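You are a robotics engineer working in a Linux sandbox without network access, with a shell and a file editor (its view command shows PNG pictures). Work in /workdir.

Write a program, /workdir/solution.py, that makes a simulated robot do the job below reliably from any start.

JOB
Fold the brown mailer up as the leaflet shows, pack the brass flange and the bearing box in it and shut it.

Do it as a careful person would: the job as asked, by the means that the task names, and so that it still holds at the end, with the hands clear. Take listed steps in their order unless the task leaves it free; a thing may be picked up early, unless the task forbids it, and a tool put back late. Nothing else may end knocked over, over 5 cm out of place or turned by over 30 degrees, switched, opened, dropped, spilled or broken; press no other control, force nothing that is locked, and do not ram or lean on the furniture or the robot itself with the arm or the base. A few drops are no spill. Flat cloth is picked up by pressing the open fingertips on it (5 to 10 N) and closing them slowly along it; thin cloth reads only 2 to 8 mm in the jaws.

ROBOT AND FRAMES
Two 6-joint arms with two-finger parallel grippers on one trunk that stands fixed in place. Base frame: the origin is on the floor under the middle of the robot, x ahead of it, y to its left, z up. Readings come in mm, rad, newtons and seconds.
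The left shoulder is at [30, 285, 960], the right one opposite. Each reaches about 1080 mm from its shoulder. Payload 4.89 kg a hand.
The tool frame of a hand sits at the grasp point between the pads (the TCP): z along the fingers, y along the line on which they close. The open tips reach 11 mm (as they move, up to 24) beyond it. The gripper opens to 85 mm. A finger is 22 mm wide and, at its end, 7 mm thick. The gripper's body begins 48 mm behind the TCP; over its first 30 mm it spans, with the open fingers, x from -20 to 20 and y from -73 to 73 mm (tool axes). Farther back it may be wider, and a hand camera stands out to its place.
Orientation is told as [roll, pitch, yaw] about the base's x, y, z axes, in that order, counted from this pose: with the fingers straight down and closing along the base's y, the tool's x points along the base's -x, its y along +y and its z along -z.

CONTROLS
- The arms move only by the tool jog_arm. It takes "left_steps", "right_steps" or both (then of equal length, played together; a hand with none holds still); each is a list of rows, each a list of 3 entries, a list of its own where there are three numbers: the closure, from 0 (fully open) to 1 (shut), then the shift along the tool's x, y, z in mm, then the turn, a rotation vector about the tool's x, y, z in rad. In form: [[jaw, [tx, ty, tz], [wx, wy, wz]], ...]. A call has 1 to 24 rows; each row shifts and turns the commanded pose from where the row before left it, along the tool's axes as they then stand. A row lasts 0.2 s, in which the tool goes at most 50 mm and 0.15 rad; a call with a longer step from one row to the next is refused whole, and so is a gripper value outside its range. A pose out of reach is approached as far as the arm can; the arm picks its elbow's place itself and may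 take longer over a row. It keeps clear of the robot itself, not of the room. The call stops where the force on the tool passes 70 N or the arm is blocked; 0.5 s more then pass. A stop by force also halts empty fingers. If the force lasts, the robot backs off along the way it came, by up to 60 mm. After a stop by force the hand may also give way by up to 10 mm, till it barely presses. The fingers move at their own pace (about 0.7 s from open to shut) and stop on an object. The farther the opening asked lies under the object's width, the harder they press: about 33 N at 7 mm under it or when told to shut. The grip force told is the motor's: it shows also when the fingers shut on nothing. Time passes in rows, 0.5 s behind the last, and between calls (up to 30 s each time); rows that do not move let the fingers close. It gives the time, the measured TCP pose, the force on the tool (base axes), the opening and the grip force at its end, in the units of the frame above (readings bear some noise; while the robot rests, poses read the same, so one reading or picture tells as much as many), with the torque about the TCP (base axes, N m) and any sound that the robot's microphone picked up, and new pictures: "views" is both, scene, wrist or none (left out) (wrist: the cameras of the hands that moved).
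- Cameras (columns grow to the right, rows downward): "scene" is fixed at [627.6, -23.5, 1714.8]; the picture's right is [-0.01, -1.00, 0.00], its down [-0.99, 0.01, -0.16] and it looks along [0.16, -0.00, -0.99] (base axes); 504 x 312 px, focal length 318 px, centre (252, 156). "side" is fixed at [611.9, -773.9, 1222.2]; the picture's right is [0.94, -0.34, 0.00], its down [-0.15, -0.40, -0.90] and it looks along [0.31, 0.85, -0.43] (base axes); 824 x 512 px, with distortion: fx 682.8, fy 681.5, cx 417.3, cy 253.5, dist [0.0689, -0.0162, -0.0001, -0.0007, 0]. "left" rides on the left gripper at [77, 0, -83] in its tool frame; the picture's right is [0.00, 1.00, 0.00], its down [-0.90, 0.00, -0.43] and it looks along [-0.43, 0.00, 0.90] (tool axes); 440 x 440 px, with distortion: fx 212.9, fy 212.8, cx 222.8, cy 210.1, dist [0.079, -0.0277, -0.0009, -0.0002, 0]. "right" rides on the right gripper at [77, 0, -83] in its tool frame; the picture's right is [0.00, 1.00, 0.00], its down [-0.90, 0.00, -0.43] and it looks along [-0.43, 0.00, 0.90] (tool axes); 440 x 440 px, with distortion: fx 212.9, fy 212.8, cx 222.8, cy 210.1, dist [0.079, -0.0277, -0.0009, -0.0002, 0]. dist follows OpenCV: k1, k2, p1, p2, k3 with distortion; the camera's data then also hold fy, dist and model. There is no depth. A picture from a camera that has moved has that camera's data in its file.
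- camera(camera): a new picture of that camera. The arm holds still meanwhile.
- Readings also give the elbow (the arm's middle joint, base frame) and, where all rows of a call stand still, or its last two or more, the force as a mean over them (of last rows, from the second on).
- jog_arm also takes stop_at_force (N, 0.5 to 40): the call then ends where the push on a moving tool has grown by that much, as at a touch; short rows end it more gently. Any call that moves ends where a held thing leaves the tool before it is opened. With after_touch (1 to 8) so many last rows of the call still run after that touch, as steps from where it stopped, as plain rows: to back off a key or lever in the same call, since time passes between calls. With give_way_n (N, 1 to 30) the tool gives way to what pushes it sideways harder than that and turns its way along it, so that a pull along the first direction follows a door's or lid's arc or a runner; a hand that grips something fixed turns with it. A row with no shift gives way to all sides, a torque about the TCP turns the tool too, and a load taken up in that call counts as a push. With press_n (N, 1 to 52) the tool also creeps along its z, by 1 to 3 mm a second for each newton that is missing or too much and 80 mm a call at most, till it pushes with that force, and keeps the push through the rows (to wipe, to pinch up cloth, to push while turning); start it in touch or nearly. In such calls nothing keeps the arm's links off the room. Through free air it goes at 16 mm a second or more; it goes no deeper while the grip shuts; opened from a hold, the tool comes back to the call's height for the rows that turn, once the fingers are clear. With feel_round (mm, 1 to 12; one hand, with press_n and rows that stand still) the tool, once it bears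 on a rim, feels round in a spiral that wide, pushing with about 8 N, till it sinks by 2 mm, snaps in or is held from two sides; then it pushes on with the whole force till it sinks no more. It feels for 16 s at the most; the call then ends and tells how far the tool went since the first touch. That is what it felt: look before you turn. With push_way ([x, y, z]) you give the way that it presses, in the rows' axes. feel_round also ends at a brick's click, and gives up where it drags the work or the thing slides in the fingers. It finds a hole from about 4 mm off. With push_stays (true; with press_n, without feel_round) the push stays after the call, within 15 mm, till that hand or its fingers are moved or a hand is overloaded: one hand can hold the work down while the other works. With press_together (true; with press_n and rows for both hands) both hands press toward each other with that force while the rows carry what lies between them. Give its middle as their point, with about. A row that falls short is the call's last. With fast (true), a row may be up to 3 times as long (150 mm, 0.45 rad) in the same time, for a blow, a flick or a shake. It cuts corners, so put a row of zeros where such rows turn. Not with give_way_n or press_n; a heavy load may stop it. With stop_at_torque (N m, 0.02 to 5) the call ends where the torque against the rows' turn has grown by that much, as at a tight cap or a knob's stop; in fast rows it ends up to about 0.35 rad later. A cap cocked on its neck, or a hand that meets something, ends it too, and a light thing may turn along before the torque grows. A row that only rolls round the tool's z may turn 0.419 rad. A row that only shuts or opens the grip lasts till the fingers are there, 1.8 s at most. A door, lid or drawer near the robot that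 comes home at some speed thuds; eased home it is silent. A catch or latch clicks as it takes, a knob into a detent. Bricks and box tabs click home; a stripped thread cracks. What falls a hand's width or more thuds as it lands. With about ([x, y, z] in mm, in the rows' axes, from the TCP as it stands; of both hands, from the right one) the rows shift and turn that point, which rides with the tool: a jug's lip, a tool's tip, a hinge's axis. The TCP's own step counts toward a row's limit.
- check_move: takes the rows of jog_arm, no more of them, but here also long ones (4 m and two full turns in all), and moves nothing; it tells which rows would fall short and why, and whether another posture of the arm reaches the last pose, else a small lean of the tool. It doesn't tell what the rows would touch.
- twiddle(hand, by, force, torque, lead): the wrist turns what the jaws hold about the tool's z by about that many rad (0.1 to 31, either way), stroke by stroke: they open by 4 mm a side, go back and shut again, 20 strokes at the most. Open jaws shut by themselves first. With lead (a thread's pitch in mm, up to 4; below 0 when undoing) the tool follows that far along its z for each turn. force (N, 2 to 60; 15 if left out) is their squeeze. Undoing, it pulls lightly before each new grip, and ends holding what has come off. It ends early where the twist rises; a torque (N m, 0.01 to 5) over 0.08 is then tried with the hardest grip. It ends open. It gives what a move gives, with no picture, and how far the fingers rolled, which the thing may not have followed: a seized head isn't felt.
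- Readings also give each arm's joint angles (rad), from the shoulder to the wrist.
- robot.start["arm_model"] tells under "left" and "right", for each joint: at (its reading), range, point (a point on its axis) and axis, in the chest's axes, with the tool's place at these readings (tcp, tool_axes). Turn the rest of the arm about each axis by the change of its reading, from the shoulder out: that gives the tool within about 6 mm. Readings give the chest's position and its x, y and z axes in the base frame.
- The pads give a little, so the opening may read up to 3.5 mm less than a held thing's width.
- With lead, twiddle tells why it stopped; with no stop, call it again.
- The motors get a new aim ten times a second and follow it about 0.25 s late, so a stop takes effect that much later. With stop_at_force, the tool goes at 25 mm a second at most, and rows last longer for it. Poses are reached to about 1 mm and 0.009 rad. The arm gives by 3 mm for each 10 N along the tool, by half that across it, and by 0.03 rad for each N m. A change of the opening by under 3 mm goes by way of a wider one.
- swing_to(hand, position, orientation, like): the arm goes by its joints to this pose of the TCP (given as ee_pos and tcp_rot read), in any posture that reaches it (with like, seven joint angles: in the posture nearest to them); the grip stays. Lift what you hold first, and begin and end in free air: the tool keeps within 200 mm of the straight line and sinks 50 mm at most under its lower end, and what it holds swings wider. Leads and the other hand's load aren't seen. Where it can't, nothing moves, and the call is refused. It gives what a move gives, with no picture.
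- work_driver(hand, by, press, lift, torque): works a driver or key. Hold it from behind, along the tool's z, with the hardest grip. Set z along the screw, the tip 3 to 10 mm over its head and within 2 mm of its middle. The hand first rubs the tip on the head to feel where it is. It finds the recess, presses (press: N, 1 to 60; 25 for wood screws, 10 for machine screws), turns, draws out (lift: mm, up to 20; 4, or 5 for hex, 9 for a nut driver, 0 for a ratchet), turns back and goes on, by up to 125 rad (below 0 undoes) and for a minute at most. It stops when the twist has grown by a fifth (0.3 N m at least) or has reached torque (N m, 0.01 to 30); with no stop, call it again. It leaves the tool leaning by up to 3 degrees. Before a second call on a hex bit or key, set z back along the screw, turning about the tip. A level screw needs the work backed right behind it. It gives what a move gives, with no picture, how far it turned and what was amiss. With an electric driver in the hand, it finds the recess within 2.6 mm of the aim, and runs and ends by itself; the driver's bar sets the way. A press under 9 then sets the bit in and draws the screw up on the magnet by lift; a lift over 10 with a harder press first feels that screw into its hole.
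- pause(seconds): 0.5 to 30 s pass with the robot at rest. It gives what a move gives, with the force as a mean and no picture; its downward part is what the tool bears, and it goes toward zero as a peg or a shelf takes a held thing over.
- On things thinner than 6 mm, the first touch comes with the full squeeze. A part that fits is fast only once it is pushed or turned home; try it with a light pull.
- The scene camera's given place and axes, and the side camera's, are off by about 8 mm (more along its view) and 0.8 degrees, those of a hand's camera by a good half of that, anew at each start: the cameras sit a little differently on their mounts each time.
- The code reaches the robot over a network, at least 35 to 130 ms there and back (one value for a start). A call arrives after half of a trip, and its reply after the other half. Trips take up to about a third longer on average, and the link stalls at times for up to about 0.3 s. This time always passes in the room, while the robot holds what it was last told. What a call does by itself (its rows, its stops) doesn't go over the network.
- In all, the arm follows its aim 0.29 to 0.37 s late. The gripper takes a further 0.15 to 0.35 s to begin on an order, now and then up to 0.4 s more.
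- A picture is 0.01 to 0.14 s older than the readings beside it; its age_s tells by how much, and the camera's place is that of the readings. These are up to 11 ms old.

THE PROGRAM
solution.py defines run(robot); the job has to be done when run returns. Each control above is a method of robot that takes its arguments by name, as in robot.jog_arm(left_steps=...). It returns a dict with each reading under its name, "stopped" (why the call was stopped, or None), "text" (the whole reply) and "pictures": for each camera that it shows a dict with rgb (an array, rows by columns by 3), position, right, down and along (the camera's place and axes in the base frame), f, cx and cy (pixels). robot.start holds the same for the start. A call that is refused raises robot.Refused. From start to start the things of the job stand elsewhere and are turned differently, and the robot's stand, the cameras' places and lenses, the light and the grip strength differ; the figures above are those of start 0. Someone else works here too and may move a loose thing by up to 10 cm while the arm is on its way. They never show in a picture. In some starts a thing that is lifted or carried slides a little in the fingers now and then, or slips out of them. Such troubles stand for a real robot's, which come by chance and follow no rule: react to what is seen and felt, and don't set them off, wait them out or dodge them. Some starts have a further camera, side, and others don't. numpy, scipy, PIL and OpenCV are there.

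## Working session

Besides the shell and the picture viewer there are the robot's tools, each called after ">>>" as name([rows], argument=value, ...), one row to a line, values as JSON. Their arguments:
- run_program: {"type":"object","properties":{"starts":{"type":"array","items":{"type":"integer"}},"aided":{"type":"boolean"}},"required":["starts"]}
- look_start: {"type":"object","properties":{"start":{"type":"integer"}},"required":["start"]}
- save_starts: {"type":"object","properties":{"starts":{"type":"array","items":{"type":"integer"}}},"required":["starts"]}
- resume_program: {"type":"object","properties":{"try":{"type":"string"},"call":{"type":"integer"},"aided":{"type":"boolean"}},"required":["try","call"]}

Start 0 reads:
clock: 0.0
left_ee_pos: [531.8, 177.1, 985.5]
left_tcp_rot: [0.0, 0.0, 0.0]
left_contact_force: [0.3, -0.3, 0.4]
left_torque: [0.01, 0.02, -0.01]
left_grip_width: 85.0
left_finger_force: 0.1
left_joint angles: [0.22, 0.126, 0.0, 1.85, 1.974, 1.571, 0.22]
left_elbow: [109.9, 401.2, 1381.3]
right_ee_pos: [550.5, -299.8, 1055.4]
right_tcp_rot: [0.0, 0.0, 0.0]
right_contact_force: [0.1, -0.6, 0.2]
right_torque: [0.02, 0.03, 0.01]
right_grip_width: 85.2
right_finger_force: 0.1
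right_joint angles: [-0.028, 0.01, 0.0, 1.785, 1.796, 1.571, -0.028]
right_elbow: [63.1, -416.3, 1384.8]
chest position: [-0.0, -0.0, 959.9]
chest axes: [[1.0, 0.0, 0.0], [0.0, 1.0, 0.0], [0.0, 0.0, 1.0]]
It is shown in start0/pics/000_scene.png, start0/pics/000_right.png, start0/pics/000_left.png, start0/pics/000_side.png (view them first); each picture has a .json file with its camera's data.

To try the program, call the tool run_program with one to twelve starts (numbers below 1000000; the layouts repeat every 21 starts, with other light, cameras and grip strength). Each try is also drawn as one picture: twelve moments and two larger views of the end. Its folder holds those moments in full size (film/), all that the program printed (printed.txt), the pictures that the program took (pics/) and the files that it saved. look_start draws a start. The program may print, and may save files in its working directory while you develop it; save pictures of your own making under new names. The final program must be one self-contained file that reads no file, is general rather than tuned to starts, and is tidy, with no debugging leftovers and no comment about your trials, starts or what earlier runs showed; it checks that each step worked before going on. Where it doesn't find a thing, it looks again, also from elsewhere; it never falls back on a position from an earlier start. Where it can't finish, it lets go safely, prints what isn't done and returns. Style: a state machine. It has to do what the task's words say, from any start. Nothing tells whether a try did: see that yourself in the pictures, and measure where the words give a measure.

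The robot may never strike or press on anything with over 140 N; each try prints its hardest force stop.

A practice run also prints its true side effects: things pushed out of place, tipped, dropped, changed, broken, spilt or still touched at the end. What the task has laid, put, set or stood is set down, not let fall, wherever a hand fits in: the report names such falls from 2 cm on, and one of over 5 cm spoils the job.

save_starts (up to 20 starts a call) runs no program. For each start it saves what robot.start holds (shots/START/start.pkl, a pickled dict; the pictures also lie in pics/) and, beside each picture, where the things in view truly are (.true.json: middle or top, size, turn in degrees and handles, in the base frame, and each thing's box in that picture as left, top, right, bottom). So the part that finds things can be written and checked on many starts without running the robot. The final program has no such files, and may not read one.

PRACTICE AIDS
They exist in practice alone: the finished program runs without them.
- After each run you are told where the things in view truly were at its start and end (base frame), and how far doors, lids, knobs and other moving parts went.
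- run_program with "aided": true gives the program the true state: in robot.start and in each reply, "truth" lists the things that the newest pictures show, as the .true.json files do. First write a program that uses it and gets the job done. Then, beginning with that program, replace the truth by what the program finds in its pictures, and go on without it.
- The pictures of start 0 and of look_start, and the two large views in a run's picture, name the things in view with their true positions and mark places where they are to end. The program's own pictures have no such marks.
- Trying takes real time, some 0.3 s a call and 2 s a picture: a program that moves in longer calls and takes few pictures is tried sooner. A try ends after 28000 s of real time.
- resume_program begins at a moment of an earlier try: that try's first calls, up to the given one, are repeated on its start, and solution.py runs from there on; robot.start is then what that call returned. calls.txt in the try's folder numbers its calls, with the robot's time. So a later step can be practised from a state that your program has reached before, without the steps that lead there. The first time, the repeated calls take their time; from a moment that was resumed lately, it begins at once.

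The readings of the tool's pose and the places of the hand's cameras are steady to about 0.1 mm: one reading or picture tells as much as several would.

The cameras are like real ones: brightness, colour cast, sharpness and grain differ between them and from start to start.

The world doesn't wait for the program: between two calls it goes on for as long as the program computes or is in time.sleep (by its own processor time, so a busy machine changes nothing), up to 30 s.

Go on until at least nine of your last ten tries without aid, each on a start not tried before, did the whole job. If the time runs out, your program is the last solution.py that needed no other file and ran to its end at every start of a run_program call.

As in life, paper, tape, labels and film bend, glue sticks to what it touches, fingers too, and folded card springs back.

```bash
cd /workdir; ls -laR . | head -60; nproc; free -g; python3 -V
```

```text
.:
total 16
drwxr-xr-x  4 agent agent 4096 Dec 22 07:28 .
drwxr-xr-x 22 root  root  4096 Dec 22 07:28 ..
drwxr-xr-x  2 agent agent 4096 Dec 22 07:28 pics
drwxr-xr-x  3 agent agent 4096 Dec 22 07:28 start0

./pics:
total 8
drwxr-xr-x 2 agent agent 4096 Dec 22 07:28 .
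drwxr-xr-x 4 agent agent 4096 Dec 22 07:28 ..

./start0:
total 12
drwxr-xr-x 3 agent agent 4096 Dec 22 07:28 .
drwxr-xr-x 4 agent agent 4096 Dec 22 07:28 ..
drwxr-xr-x 2 agent agent 4096 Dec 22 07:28 pics

./start0/pics:
total 1228
drwxr-xr-x 2 agent agent   4096 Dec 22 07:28 .
drwxr-xr-x 3 agent agent   4096 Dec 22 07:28 ..
-rw-r--r-- 1 agent agent    270 Jan  1  1970 000_left.json
-rw-r--r-- 1 agent agent 253832 Jan  1  1970 000_left.png
-rw-r--r-- 1 agent agent    273 Jan  1  1970 000_right.json
-rw-r--r-- 1 agent agent 239739 Jan  1  1970 000_right.png
-rw-r--r-- 1 agent agent    197 Jan  1  1970 000_scene.json
-rw-r--r-- 1 agent agent 219730 Jan  1  1970 000_scene.png
-rw-r--r-- 1 agent agent    274 Jan  1  1970 000_side.json
-rw-r--r-- 1 agent agent 512413 Jan  1  1970 000_side.png
2
               total        used        free      shared  buff/cache   available
Mem:               3           0           3           0           0           3
Swap:              0           0           0
Python 3.13.15
```

View /workdir/start0/pics/000_scene.png

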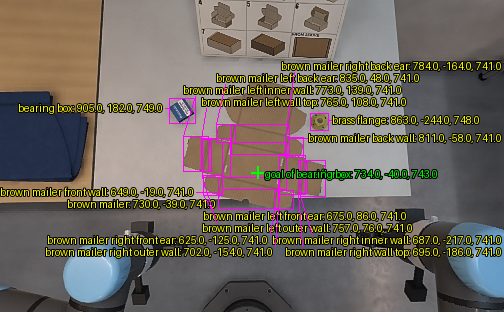

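View /workdir/start0/pics/000_side.png

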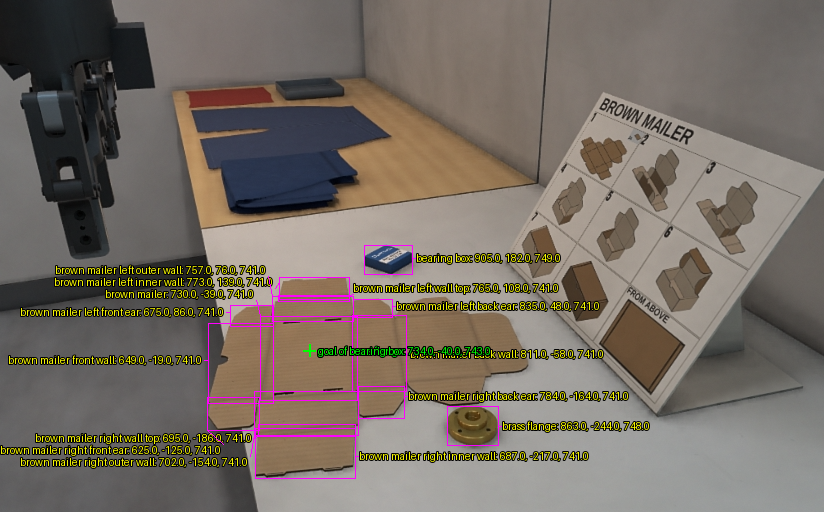

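View /workdir/start0/pics/000_left.png

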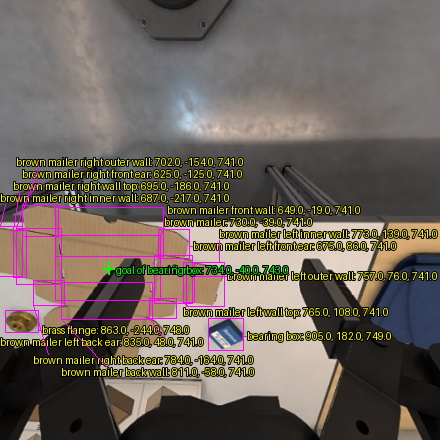

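View /workdir/start0/pics/000_right.png

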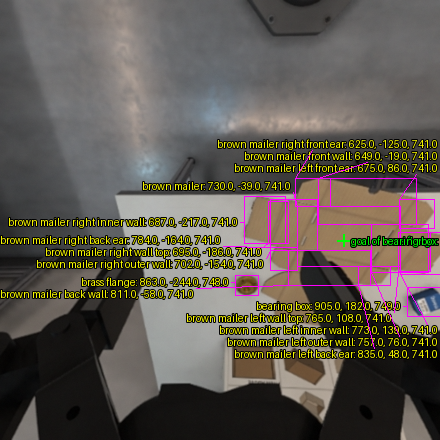

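>>> save_starts(starts=[0,1,2,3,4,5,6,7,8,9,10,11,12,13,14,15,16,17,18,19])

```text
shots/0: start.pkl, pics/000_scene.true.json, pics/000_right.true.json, pics/000_left.true.json, pics/000_side.true.json
shots/1: start.pkl, pics/000_scene.true.json, pics/000_right.true.json, pics/000_left.true.json, pics/000_side.true.json
shots/2: start.pkl, pics/000_scene.true.json, pics/000_right.true.json, pics/000_left.true.json, pics/000_side.true.json
shots/3: start.pkl, pics/000_scene.true.json, pics/000_right.true.json, pics/000_left.true.json, pics/000_side.true.json
shots/4: start.pkl, pics/000_scene.true.json, pics/000_right.true.json, pics/000_left.true.json, pics/000_side.true.json
shots/5: start.pkl, pics/000_scene.true.json, pics/000_right.true.json, pics/000_left.true.json, pics/000_side.true.json
shots/6: start.pkl, pics/000_scene.true.json, pics/000_right.true.json, pics/000_left.true.json, pics/000_side.true.json
shots/7: start.pkl, pics/000_scene.true.json, pics/000_right.true.json, pics/000_left.true.json, pics/000_side.true.json
shots/8: start.pkl, pics/000_scene.true.json, pics/000_right.true.json, pics/000_left.true.json, pics/000_side.true.json
shots/9: start.pkl, pics/000_scene.true.json, pics/000_right.true.json, pics/000_left.true.json, pics/000_side.true.json
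shots/10: start.pkl, pics/000_scene.true.json, pics/000_right.true.json, pics/000_left.true.json, pics/000_side.true.json
shots/11: start.pkl, pics/000_scene.true.json, pics/000_right.true.json, pics/000_left.true.json, pics/000_side.true.json
shots/12: start.pkl, pics/000_scene.true.json, pics/000_right.true.json, pics/000_left.true.json, pics/000_side.true.json
shots/13: start.pkl, pics/000_scene.true.json, pics/000_right.true.json, pics/000_left.true.json, pics/000_side.true.json
shots/14: start.pkl, pics/000_scene.true.json, pics/000_right.true.json, pics/000_left.true.json, pics/000_side.true.json
shots/15: start.pkl, pics/000_scene.true.json, pics/000_right.true.json, pics/000_left.true.json, pics/000_side.true.json
shots/16: start.pkl, pics/000_scene.true.json, pics/000_right.true.json, pics/000_left.true.json, pics/000_side.true.json
shots/17: start.pkl, pics/000_scene.true.json, pics/000_right.true.json, pics/000_left.true.json, pics/000_side.true.json
shots/18: start.pkl, pics/000_scene.true.json, pics/000_right.true.json, pics/000_left.true.json, pics/000_side.true.json
shots/19: start.pkl, pics/000_scene.true.json, pics/000_right.true.json, pics/000_left.true.json, pics/000_side.true.json
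```

```bash
cd /workdir; cat start0/pics/*.json; pip list 2>/dev/null
```

```text
{"position": [454.7, 176.5, 1068.4], "right": [0.0004, 1.0, 0.0017], "down": [0.903, -0.0011, 0.4296], "along": [0.4296, 0.0014, -0.903], "f": 212.9, "cx": 222.8, "cy": 210.1, "fy": 212.8, "dist": [0.079, -0.0277, -0.0009, -0.0002, 0], "model": "radial", "age_s": 0.021}{"position": [473.1, -299.5, 1138.0], "right": [0.0004, 1.0, 0.0017], "down": [0.9031, -0.0011, 0.4295], "along": [0.4295, 0.0014, -0.9031], "f": 212.9, "cx": 222.8, "cy": 210.1, "fy": 212.8, "dist": [0.079, -0.0277, -0.0009, -0.0002, 0], "model": "radial", "age_s": 0.017}{"position": [627.6, -23.5, 1714.8], "right": [-0.0106, -0.9999, 0.0], "down": [-0.9869, 0.0104, -0.1613], "along": [0.1612, -0.0017, -0.9869], "f": 318.3, "cx": 252.0, "cy": 156.0, "age_s": 0.047}{"position": [611.9, -773.9, 1222.2], "right": [0.9397, -0.3421, 0.0], "down": [-0.1456, -0.4, -0.9049], "along": [0.3095, 0.8503, -0.4257], "f": 682.8, "cx": 417.3, "cy": 253.5, "fy": 681.5, "dist": [0.0689, -0.0162, -0.0001, -0.0007, 0], "model": "radial", "age_s": 0.031}
```

```bash
cd /workdir; ls shots/0 shots/0/pics; cat shots/0/pics/000_side.true.json; echo; cat shots/0/pics/000_scene.true.json | head -c 600; python3 -c "
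import pickle
s=pickle.load(open('shots/0/start.pkl','rb'))
for k,v in s.items():
    if k=='pictures':
        for c,p in v.items(): print(c,{a:(b if a!='rgb' else b.shape) for a,b in p.items()})
    else: print(k,':',v)
"; python3 -c "
import numpy, scipy, cv2, PIL; print(numpy.__version__, scipy.__version__, cv2.__version__, PIL.__version__)
import matplotlib"
```

```text
shots/0:
pics
start.pkl

shots/0/pics:
000_left.json
000_left.png
000_left.true.json
000_right.json
000_right.png
000_right.true.json
000_scene.json
000_scene.png
000_scene.true.json
000_side.json
000_side.png
000_side.true.json
{"time_s": 0.0, "things": [{"name": "brown mailer", "centre": [730.0, -39.0, 741.0], "size": [176.0, 108.0, 3.0], "yaw": -104.0, "tilt": 0, "foot_top_z": [740.0, 743.0], "box": [260, 316, 357, 400]}, {"name": "brass flange", "centre": [863.0, -244.0, 748.0], "size": [54.0, 54.0, 17.0], "yaw": -62.0, "tilt": 0, "foot_top_z": [740.0, 757.0], "box": [447, 406, 498, 445]}, {"name": "brown mailer inside", "top": [734.0, -40.0, 743.0], "size": [132.0, 81.0], "yaw": -104.0}, {"name": "bearing box", "centre": [905.0, 182.0, 749.0], "size": [56.0, 56.0, 18.0], "yaw": 33.0, "tilt": 0, "foot_top_z": [740.0, 758.0], "box": [364, 245, 412, 274]}, {"name": "brown mailer left front ear", "centre": [675.0, 86.0, 741.0], "handles": [[683.0, 103.0, 741.0]], "moves": "turns", "axis": [0.97, -0.23, 0.0], "pivot": [668.0, 63.0, 741.0], "now": -0.0, "shut_open": [90.0, 0.0], "box": [230, 305, 273, 326]}, {"name": "brown mailer front wall", "centre": [649.0, -19.0, 741.0], "moves": "turns", "axis": [0.23, 0.97, 0.0], "pivot": [677.0, -26.0, 741.0], "now": -0.0, "shut_open": [90.0, 0.0], "box": [208, 323, 273, 403]}, {"name": "brown mailer left wall top", "centre": [765.0, 108.0, 741.0], "moves": "turns",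 "axis": [0.97, -0.23, 0.0], "pivot": [764.0, 104.0, 741.0], "now": 0.0, "shut_open": [90.0, 0.0], "box": [278, 295, 349, 301]}, {"name": "brown mailer left inner wall", "centre": [773.0, 139.0, 741.0], "handles": [[778.0, 160.0, 741.0]], "moves": "turns", "axis": [0.97, -0.23, 0.0], "pivot": [766.0, 111.0, 741.0], "now": 0.0, "shut_open": [90.0, 0.0], "box": [279, 277, 349, 299]}, {"name": "brown mailer left outer wall", "centre": [757.0, 76.0, 741.0], "moves": "turns", "axis": [0.97, -0.23, 0.0], "pivot": [750.0, 47.0, 741.0], "now": -0.0, "shut_open": [90.0, 0.0], "box": [272, 296, 353, 321]}, {"name": "brown mailer right inner wall", "centre": [687.0, -217.0, 741.0], "handles": [[682.0, -238.0, 741.0]], "moves": "turns", "axis": [-0.97, 0.23, 0.0], "pivot": [694.0, -189.0, 741.0], "now": 0.0, "shut_open": [90.0, 0.0], "box": [255, 428, 355, 478]}, {"name": "brown mailer right wall top", "centre": [695.0, -186.0, 741.0], "moves": "turns", "axis": [-0.97, 0.23, 0.0], "pivot": [695.0, -182.0, 741.0], "now": 0.0, "shut_open": [90.0, 0.0], "box": [258, 424, 355, 436]}, {"name": "brown mailer right front ear", "centre": [625.0, -125.0, 741.0], "handles": [[624.0, -144.0, 741.0]], "moves": "turns", "axis": [-0.97, 0.23, 0.0], "pivot": [628.0, -102.0, 741.0], "now": -0.0, "shut_open": [90.0, 0.0], "box": [207, 397, 259, 430]}, {"name": "brown mailer right outer wall", "centre": [702.0, -154.0, 741.0], "moves": "turns", "axis": [-0.97, 0.23, 0.0], "pivot": [709.0, -125.0, 741.0], "now": -0.0, "shut_open": [90.0, 0.0], "box": [254, 391, 358, 435]}, {"name": "brown mailer left back ear", "centre": [835.0, 48.0, 741.0], "handles": [[836.0, 66.0, 741.0]], "moves": "turns", "axis": [0.97, -0.23, 0.0], "pivot": [832.0, 24.0, 741.0], "now": 0.0, "shut_open": [90.0, 0.0], "box": [353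, 299, 392, 317]}, {"name": "brown mailer right back ear", "centre": [784.0, -164.0, 741.0], "handles": [[776.0, -181.0, 741.0]], "moves": "turns", "axis": [-0.97, 0.23, 0.0], "pivot": [792.0, -141.0, 741.0], "now": 0.0, "shut_open": [90.0, 0.0], "box": [358, 386, 404, 418]}, {"name": "brown mailer back wall", "centre": [811.0, -58.0, 741.0], "moves": "turns", "axis": [-0.23, -0.97, 0.0], "pivot": [782.0, -51.0, 741.0], "now": -0.0, "shut_open": [90.0, 0.0], "box": [352, 315, 406, 391]}]}
{"time_s": 0.0, "things": [{"name": "brown mailer", "centre": [730.0, -39.0, 741.0], "size": [176.0, 108.0, 3.0], "yaw": -104.0, "tilt": 0, "foot_top_z": [740.0, 743.0], "box": [222, 142, 286, 189]}, {"name": "brass flange", "centre": [863.0, -244.0, 748.0], "size": [54.0, 54.0, 17.0], "yaw": -62.0, "tilt": 0, "foot_top_z": [740.0, 757.0], "box": [310, 113, 328, 130]}, {"name": "brown mailer inside", "top": [734.0, -40.0, 743.0], "size": [132.0, 81.0], "yaw": -104.0}, {"name": "bearing box", "centre": [905.0, 182.0, 749.0], "size": [56.0, 56.0, 18.0], "yaw": 33.0, "tilt": 0, "foot_top_z": [740stopped : None
text : clock: 0.0
left_ee_pos: [531.8, 177.1, 985.5]
left_tcp_rot: [0.0, 0.0, 0.0]
left_contact_force: [0.3, -0.3, 0.4]
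left_torque: [0.01, 0.02, -0.01]
left_grip_width: 85.0
left_finger_force: 0.1
left_joint angles: [0.22, 0.126, 0.0, 1.85, 1.974, 1.571, 0.22]
left_elbow: [109.9, 401.2, 1381.3]
right_ee_pos: [550.5, -299.8, 1055.4]
right_tcp_rot: [0.0, 0.0, 0.0]
right_contact_force: [0.1, -0.6, 0.2]
right_torque: [0.02, 0.03, 0.01]
right_grip_width: 85.2
right_finger_force: 0.1
right_joint angles: [-0.028, 0.01, 0.0, 1.785, 1.796, 1.571, -0.028]
right_elbow: [63.1, -416.3, 1384.8]
chest position: [-0.0, -0.0, 959.9]
chest axes: [[1.0, 0.0, 0.0], [0.0, 1.0, 0.0], [0.0, 0.0, 1.0]]
clock : 0.0
left_ee_pos : [531.8, 177.1, 985.5]
left_tcp_rot : [0.0, 0.0, 0.0]
left_contact_force : [0.3, -0.3, 0.4]
left_torque : [0.01, 0.02, -0.01]
left_grip_width : 85.0
left_finger_force : 0.1
left_joint angles : [0.22, 0.126, 0.0, 1.85, 1.974, 1.571, 0.22]
left_elbow : [109.9, 401.2, 1381.3]
right_ee_pos : [550.5, -299.8, 1055.4]
right_tcp_rot : [0.0, 0.0, 0.0]
right_contact_force : [0.1, -0.6, 0.2]
right_torque : [0.02, 0.03, 0.01]
right_grip_width : 85.2
right_finger_force : 0.1
right_joint angles : [-0.028, 0.01, 0.0, 1.785, 1.796, 1.571, -0.028]
right_elbow : [63.1, -416.3, 1384.8]
chest position : [-0.0, -0.0, 959.9]
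chest axes : [[1.0, 0.0, 0.0], [0.0, 1.0, 0.0], [0.0, 0.0, 1.0]]
scene {'position': array([ 627.6,  -23.5, 1714.8]), 'right': array([-0.0106, -0.9999,  0.    ]), 'down': array([-0.9869,  0.0104, -0.1613]), 'along': array([ 0.1612, -0.0017, -0.9869]), 'f': 318.3, 'cx': 252.0, 'cy': 156.0, 'age_s': 0.047, 'rgb': (312, 504, 3)}
right {'position': array([ 473.1, -299.5, 1138. ]), 'right': array([4.0e-04, 1.0e+00, 1.7e-03]), 'down': array([ 0.9031, -0.0011,  0.4295]), 'along': array([ 0.4295,  0.0014, -0.9031]), 'f': 212.9, 'cx': 222.8, 'cy': 210.1, 'fy': 212.8, 'dist': array([ 0.079 , -0.0277, -0.0009, -0.0002,  0.    ]), 'model': 'radial', 'age_s': 0.017, 'rgb': (440, 440, 3)}
left {'position': array([ 454.7,  176.5, 1068.4]), 'right': array([4.0e-04, 1.0e+00, 1.7e-03]), 'down': array([ 0.903 , -0.0011,  0.4296]), 'along': array([ 0.4296,  0.0014, -0.903 ]), 'f': 212.9, 'cx': 222.8, 'cy': 210.1, 'fy': 212.8, 'dist': array([ 0.079 , -0.0277, -0.0009, -0.0002,  0.    ]), 'model': 'radial', 'age_s': 0.021, 'rgb': (440, 440, 3)}
side {'position': array([ 611.9, -773.9, 1222.2]), 'right': array([ 0.9397, -0.3421,  0.    ]), 'down': array([-0.1456, -0.4   , -0.9049]), 'along': array([ 0.3095,  0.8503, -0.4257]), 'f': 682.8, 'cx': 417.3, 'cy': 253.5, 'fy': 681.5, 'dist': array([ 0.0689, -0.0162, -0.0001, -0.0007,  0.    ]), 'model': 'radial', 'age_s': 0.031, 'rgb': (512, 824, 3)}
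arm_model : {'left': {'at': [0.22026, 0.12531, 0.0, 1.84953, 1.97467, 1.5708, 0.22009], 'range': [[-2.96706, 2.96706], [-1.65806, 1.95477], [0.0, 0.0], [0.03491, 2.86234], [-1.15192, 4.76475], [-2.96706, 2.96706], [-3.05433, 3.05433]], 'point': [[60.0, 420.0, 0.0], [29.9, 285.3, 0.0], [29.9, 285.3, 0.0], [110.3, 401.6, 421.7], [462.0, 322.8, 267.6], [434.3, 198.9, 267.6], [531.9, 177.1, 167.6]], 'axis': [[0.0, 0.0, -1.0], [0.2184, 0.9759, 0.0], [0.0, 0.0, 0.0], [0.2184, 0.9759, 0.0], [-0.2184, -0.9759, 0.0], [0.9759, -0.2184, 0.0], [0.0001, 0.0, 1.0]], 'slides': [False, False, False, False, False, False, False], 'tcp': [531.9, 177.1, 25.5], 'tool_axes': [[-1.0, 0.0, 0.0001], [0.0, 1.0, 0.0], [-0.0001, 0.0, -1.0]]}, 'right': {'at': [-0.02827, 0.011, 0.0, 1.78547, 1.79647, 1.5708, -0.02827], 'range': [[-2.96706, 2.96706], [-1.65806, 1.95477], [0.0, 0.0], [0.03491, 2.86234], [-1.15192, 4.76475], [-2.96706, 2.96706], [-3.05433, 3.05433]], 'point': [[60.0, -420.0, 0.0], [63.9, -282.1, 0.0], [63.9, -282.1, 0.0], [64.9, -413.1, 425.0], [446.8, -423.9, 337.3], [450.4, -297.0, 337.3], [550.3, -299.8, 237.3]], 'axis': [[0.0, 0.0, 1.0], [0.0282, 0.9996, 0.0], [0.0, 0.0, 0.0], [0.0282, 0.9996, 0.0], [-0.0282, -0.9996, 0.0], [-0.9996, 0.0282, 0.0], [0.0, 0.0, -1.0]], 'slides': [False, False, False, False, False, False, False], 'tcp': [550.3, -299.8, 95.2], 'tool_axes': [[-1.0, 0.0, 0.0], [0.0, 1.0, 0.0], [0.0, 0.0, -1.0]]}}
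2.3.5 1.16.1 4.12.0 12.3.0Traceback (most recent call last):
  File "<string>", line 3, in <module>
    import matplotlib
ModuleNotFoundError: No module named 'matplotlib'
```

View /workdir/shots/0/pics/000_side.png

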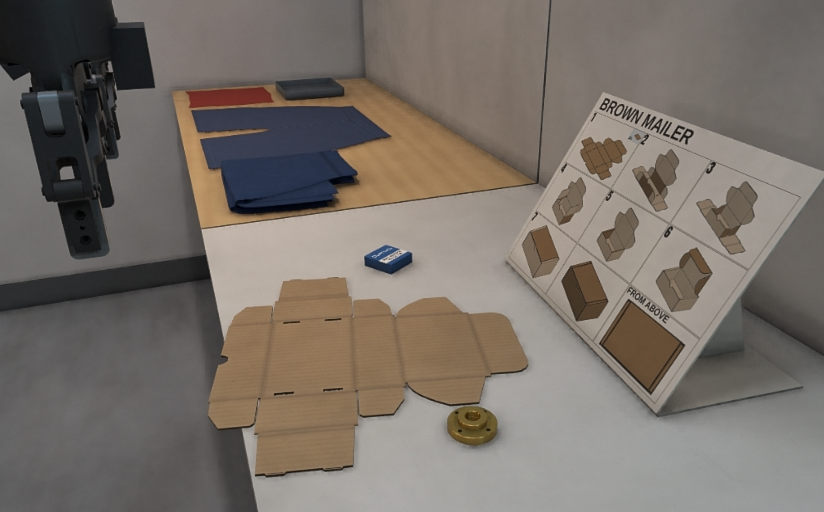

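```bash
cd /workdir; mkdir -p dev view; cat > dev/mont.py <<'E'
import sys, cv2, numpy as np
def montage(files, out, cols=4, scale=1.0, labels=None):
    ims=[]
    for i,f in enumerate(files):
        im=cv2.imread(f) if isinstance(f,str) else f
        if scale!=1: im=cv2.resize(im,None,fx=scale,fy=scale,interpolation=cv2.INTER_AREA if scale<1 else cv2.INTER_CUBIC)
        im=im.copy()
        lab=labels[i] if labels else (f.split('/')[-1] if isinstance(f,str) else str(i))
        cv2.putText(im,str(lab),(4,16),0,0.5,(0,255,255),1)
        ims.append(im)
    H=max(i.shape[0] for i in ims);W=max(i.shape[1] for i in ims)
    rows=(len(ims)+cols-1)//cols
    o=np.zeros((rows*H,cols*W,3),np.uint8)
    for k,im in enumerate(ims):
        r,c=divmod(k,cols);o[r*H:r*H+im.shape[0],c*W:c*W+im.shape[1]]=im
    cv2.imwrite(out,o)
if __name__=='__main__':
    montage(sys.argv[4:],sys.argv[1],int(sys.argv[2]),float(sys.argv[3]))
E
python3 - <<'E'
import sys; sys.path.insert(0,'dev')
from mont import *
montage([f'shots/{i}/pics/000_scene.png' for i in range(20)],'view/a.png',4,1,labels=[str(i) for i in range(20)])
import json,pickle
for i in range(20):
    T={}
    for c in ['scene','side','left','right']:
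        try:
            for t in json.load(open(f'shots/{i}/pics/000_{c}.true.json'))['things']: T[t['name']]=t
        except Exception as e: print('no',c)
    s=pickle.load(open(f'shots/{i}/start.pkl','rb'))
    print(i,[(n,T[n].get('centre'),T[n].get('size'),T[n].get('yaw')) for n in T if 'size' in T[n] and 'inside' not in n], T['brown mailer inside']['size'], len(T), s['chest position'])
E
```

```text
0 [('brown mailer', [730.0, -39.0, 741.0], [176.0, 108.0, 3.0], -104.0), ('brass flange', [863.0, -244.0, 748.0], [54.0, 54.0, 17.0], -62.0), ('bearing box', [905.0, 182.0, 749.0], [56.0, 56.0, 18.0], 33.0)] [132.0, 81.0] 16 [-0.0, -0.0, 959.9]
1 [('brown mailer', [859.0, 125.0, 741.0], [176.0, 108.0, 3.0], 65.0), ('brass flange', [821.0, -270.0, 748.0], [54.0, 54.0, 17.0], 134.0), ('bearing box', [704.0, 364.0, 749.0], [56.0, 56.0, 18.0], 174.0)] [132.0, 81.0] 16 [-0.2, -0.1, 960.1]
2 [('brown mailer', [798.0, 190.0, 741.0], [176.0, 108.0, 3.0], -136.0), ('brass flange', [757.0, -156.0, 748.0], [54.0, 54.0, 17.0], -103.0), ('bearing box', [715.0, 408.0, 749.0], [56.0, 56.0, 18.0], -126.0)] [132.0, 81.0] 12 [0.0, 0.2, 960.0]
3 [('brown mailer', [769.0, 23.0, 741.0], [176.0, 108.0, 3.0], -137.0), ('brass flange', [695.0, -189.0, 748.0], [54.0, 54.0, 17.0], -120.0), ('bearing box', [772.0, 443.0, 749.0], [56.0, 56.0, 18.0], 63.0)] [132.0, 81.0] 15 [0.1, 0.0, 959.8]
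4 [('brown mailer', [765.0, 133.0, 741.0], [176.0, 108.0, 3.0], -66.0), ('brass flange', [682.0, -108.0, 748.0], [54.0, 54.0, 17.0], 53.0), ('bearing box', [802.0, 460.0, 749.0], [56.0, 56.0, 18.0], -98.0)] [132.0, 81.0] 9 [0.1, -0.1, 960.0]
5 [('brown mailer', [775.0, 68.0, 741.0], [176.0, 108.0, 3.0], -70.0), ('brass flange', [688.0, -144.0, 748.0], [54.0, 54.0, 17.0], -18.0), ('bearing box', [691.0, 465.0, 749.0], [56.0, 56.0, 18.0], 62.0)] [132.0, 81.0] 14 [0.1, -0.1, 960.2]
6 [('brown mailer', [795.0, 222.0, 741.0], [176.0, 108.0, 3.0], -78.0), ('brass flange', [864.0, -78.0, 748.0], [54.0, 54.0, 17.0], -151.0), ('bearing box', [879.0, 477.0, 749.0], [56.0, 56.0, 18.0], 123.0), ('folded blue shorts', [765.0, 768.0, 748.0], [317.0, 278.0, 16.0], -91.0)] [132.0, 81.0] 11 [-0.1, 0.0, 960.0]
7 [('brown mailer', [867.0, 5.0, 741.0], [176.0, 108.0, 3.0], 131.0), ('brass flange', [806.0, -331.0, 748.0], [54.0, 54.0, 17.0], 110.0), ('bearing box', [847.0, 369.0, 749.0], [56.0, 56.0, 18.0], 118.0)] [132.0, 81.0] 16 [0.1, -0.1, 960.1]
8 [('brown mailer', [761.0, -11.0, 741.0], [176.0, 108.0, 3.0], -74.0), ('brass flange', [670.0, -281.0, 748.0], [54.0, 54.0, 17.0], 34.0), ('bearing box', [901.0, 258.0, 749.0], [56.0, 56.0, 18.0], 98.0)] [132.0, 81.0] 16 [-0.1, -0.1, 960.0]
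9 [('brown mailer', [796.0, 144.0, 741.0], [176.0, 108.0, 3.0], -83.0), ('brass flange', [908.0, -208.0, 748.0], [54.0, 54.0, 17.0], -27.0), ('bearing box', [903.0, 314.0, 749.0], [56.0, 56.0, 18.0], -121.0)] [132.0, 81.0] 16 [-0.1, 0.1, 960.0]
10 [('brown mailer', [794.0, 44.0, 741.0], [176.0, 108.0, 3.0], -180.0), ('brass flange', [700.0, -276.0, 748.0], [54.0, 54.0, 17.0], 26.0), ('bearing box', [904.0, 351.0, 749.0], [56.0, 56.0, 18.0], -171.0)] [132.0, 81.0] 16 [0.0, -0.0, 960.1]
11 [('brown mailer', [842.0, 162.0, 741.0], [176.0, 108.0, 3.0], 132.0), ('brass flange', [772.0, -263.0, 748.0], [54.0, 54.0, 17.0], -179.0), ('bearing box', [766.0, 397.0, 749.0], [56.0, 56.0, 18.0], 29.0)] [132.0, 81.0] 16 [-0.1, -0.2, 960.2]
12 [('brown mailer', [804.0, 152.0, 741.0], [176.0, 108.0, 3.0], -143.0), ('brass flange', [694.0, -120.0, 748.0], [54.0, 54.0, 17.0], 162.0), ('bearing box', [745.0, 466.0, 749.0], [56.0, 56.0, 18.0], -107.0)] [132.0, 81.0] 14 [-0.1, -0.1, 960.1]
13 [('brown mailer', [687.0, 61.0, 741.0], [176.0, 108.0, 3.0], -86.0), ('brass flange', [866.0, -220.0, 748.0], [54.0, 54.0, 17.0], 64.0), ('bearing box', [841.0, 238.0, 749.0], [56.0, 56.0, 18.0], -12.0)] [132.0, 81.0] 14 [-0.2, 0.1, 959.9]
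14 [('brown mailer', [733.0, -41.0, 741.0], [176.0, 108.0, 3.0], -78.0), ('brass flange', [691.0, -246.0, 748.0], [54.0, 54.0, 17.0], 73.0), ('bearing box', [713.0, 321.0, 749.0], [56.0, 56.0, 18.0], 34.0)] [132.0, 81.0] 16 [-0.1, -0.0, 960.0]
15 [('brown mailer', [822.0, -24.0, 741.0], [176.0, 108.0, 3.0], 34.0), ('brass flange', [965.0, -266.0, 748.0], [54.0, 54.0, 17.0], -52.0), ('bearing box', [941.0, 232.0, 749.0], [56.0, 56.0, 18.0], 75.0)] [132.0, 81.0] 12 [-0.0, 0.1, 959.9]
16 [('brown mailer', [803.0, 0.0, 741.0], [176.0, 108.0, 3.0], 154.0), ('brass flange', [641.0, -332.0, 748.0], [54.0, 54.0, 17.0], 114.0), ('bearing box', [647.0, 249.0, 749.0], [56.0, 56.0, 18.0], -79.0)] [132.0, 81.0] 16 [-0.0, -0.1, 960.1]
17 [('brown mailer', [802.0, -155.0, 741.0], [176.0, 108.0, 3.0], 8.0), ('brass flange', [779.0, -345.0, 748.0], [54.0, 54.0, 17.0], 138.0), ('bearing box', [720.0, 196.0, 749.0], [56.0, 56.0, 18.0], 92.0)] [132.0, 81.0] 13 [0.0, -0.0, 959.9]
18 [('brown mailer', [834.0, -82.0, 741.0], [176.0, 108.0, 3.0], 50.0), ('brass flange', [858.0, -298.0, 748.0], [54.0, 54.0, 17.0], -90.0), ('bearing box', [862.0, 355.0, 749.0], [56.0, 56.0, 18.0], -136.0)] [132.0, 81.0] 12 [0.0, -0.1, 959.9]
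19 [('brown mailer', [784.0, 19.0, 741.0], [176.0, 108.0, 3.0], -25.0), ('brass flange', [764.0, -259.0, 748.0], [54.0, 54.0, 17.0], 171.0), ('bearing box', [730.0, 310.0, 749.0], [56.0, 56.0, 18.0], 135.0)] [132.0, 81.0] 14 [-0.0, 0.0, 960.1]
```

View /workdir/view/a.png

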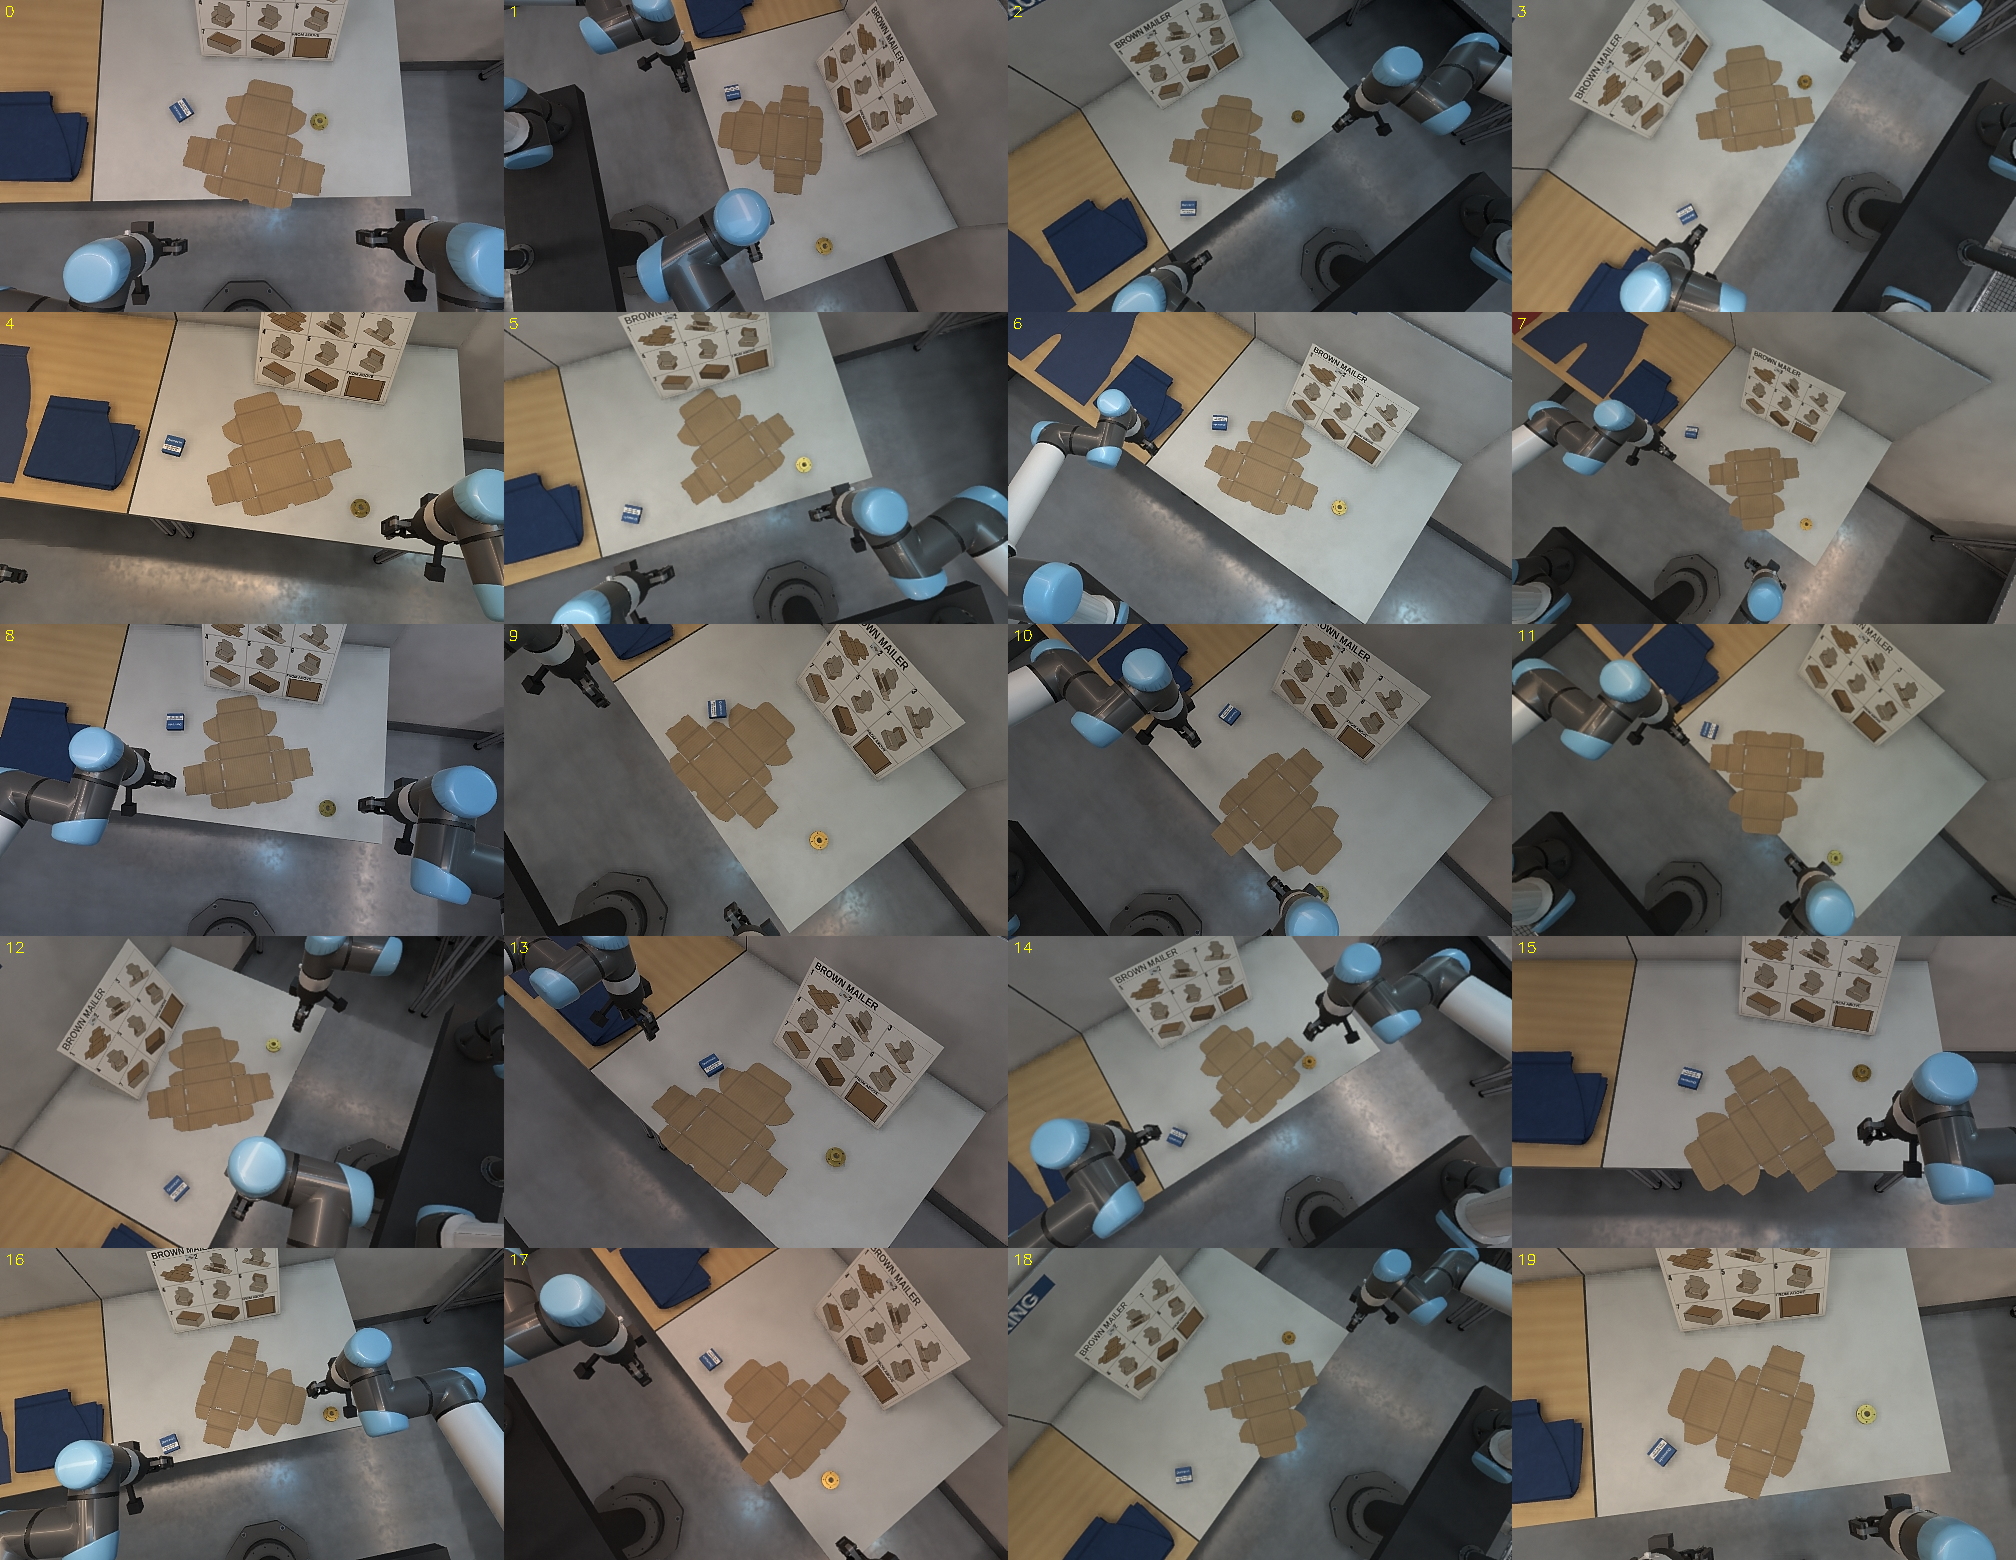

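```bash
cd /workdir; python3 - <<'E'
import sys; sys.path.insert(0,'dev')
from mont import *
montage([f'shots/{i}/pics/000_side.png' for i in range(1,10)],'view/a.png',3,0.8,labels=[str(i) for i in range(1,10)])
E
```

```text
(no output)
```

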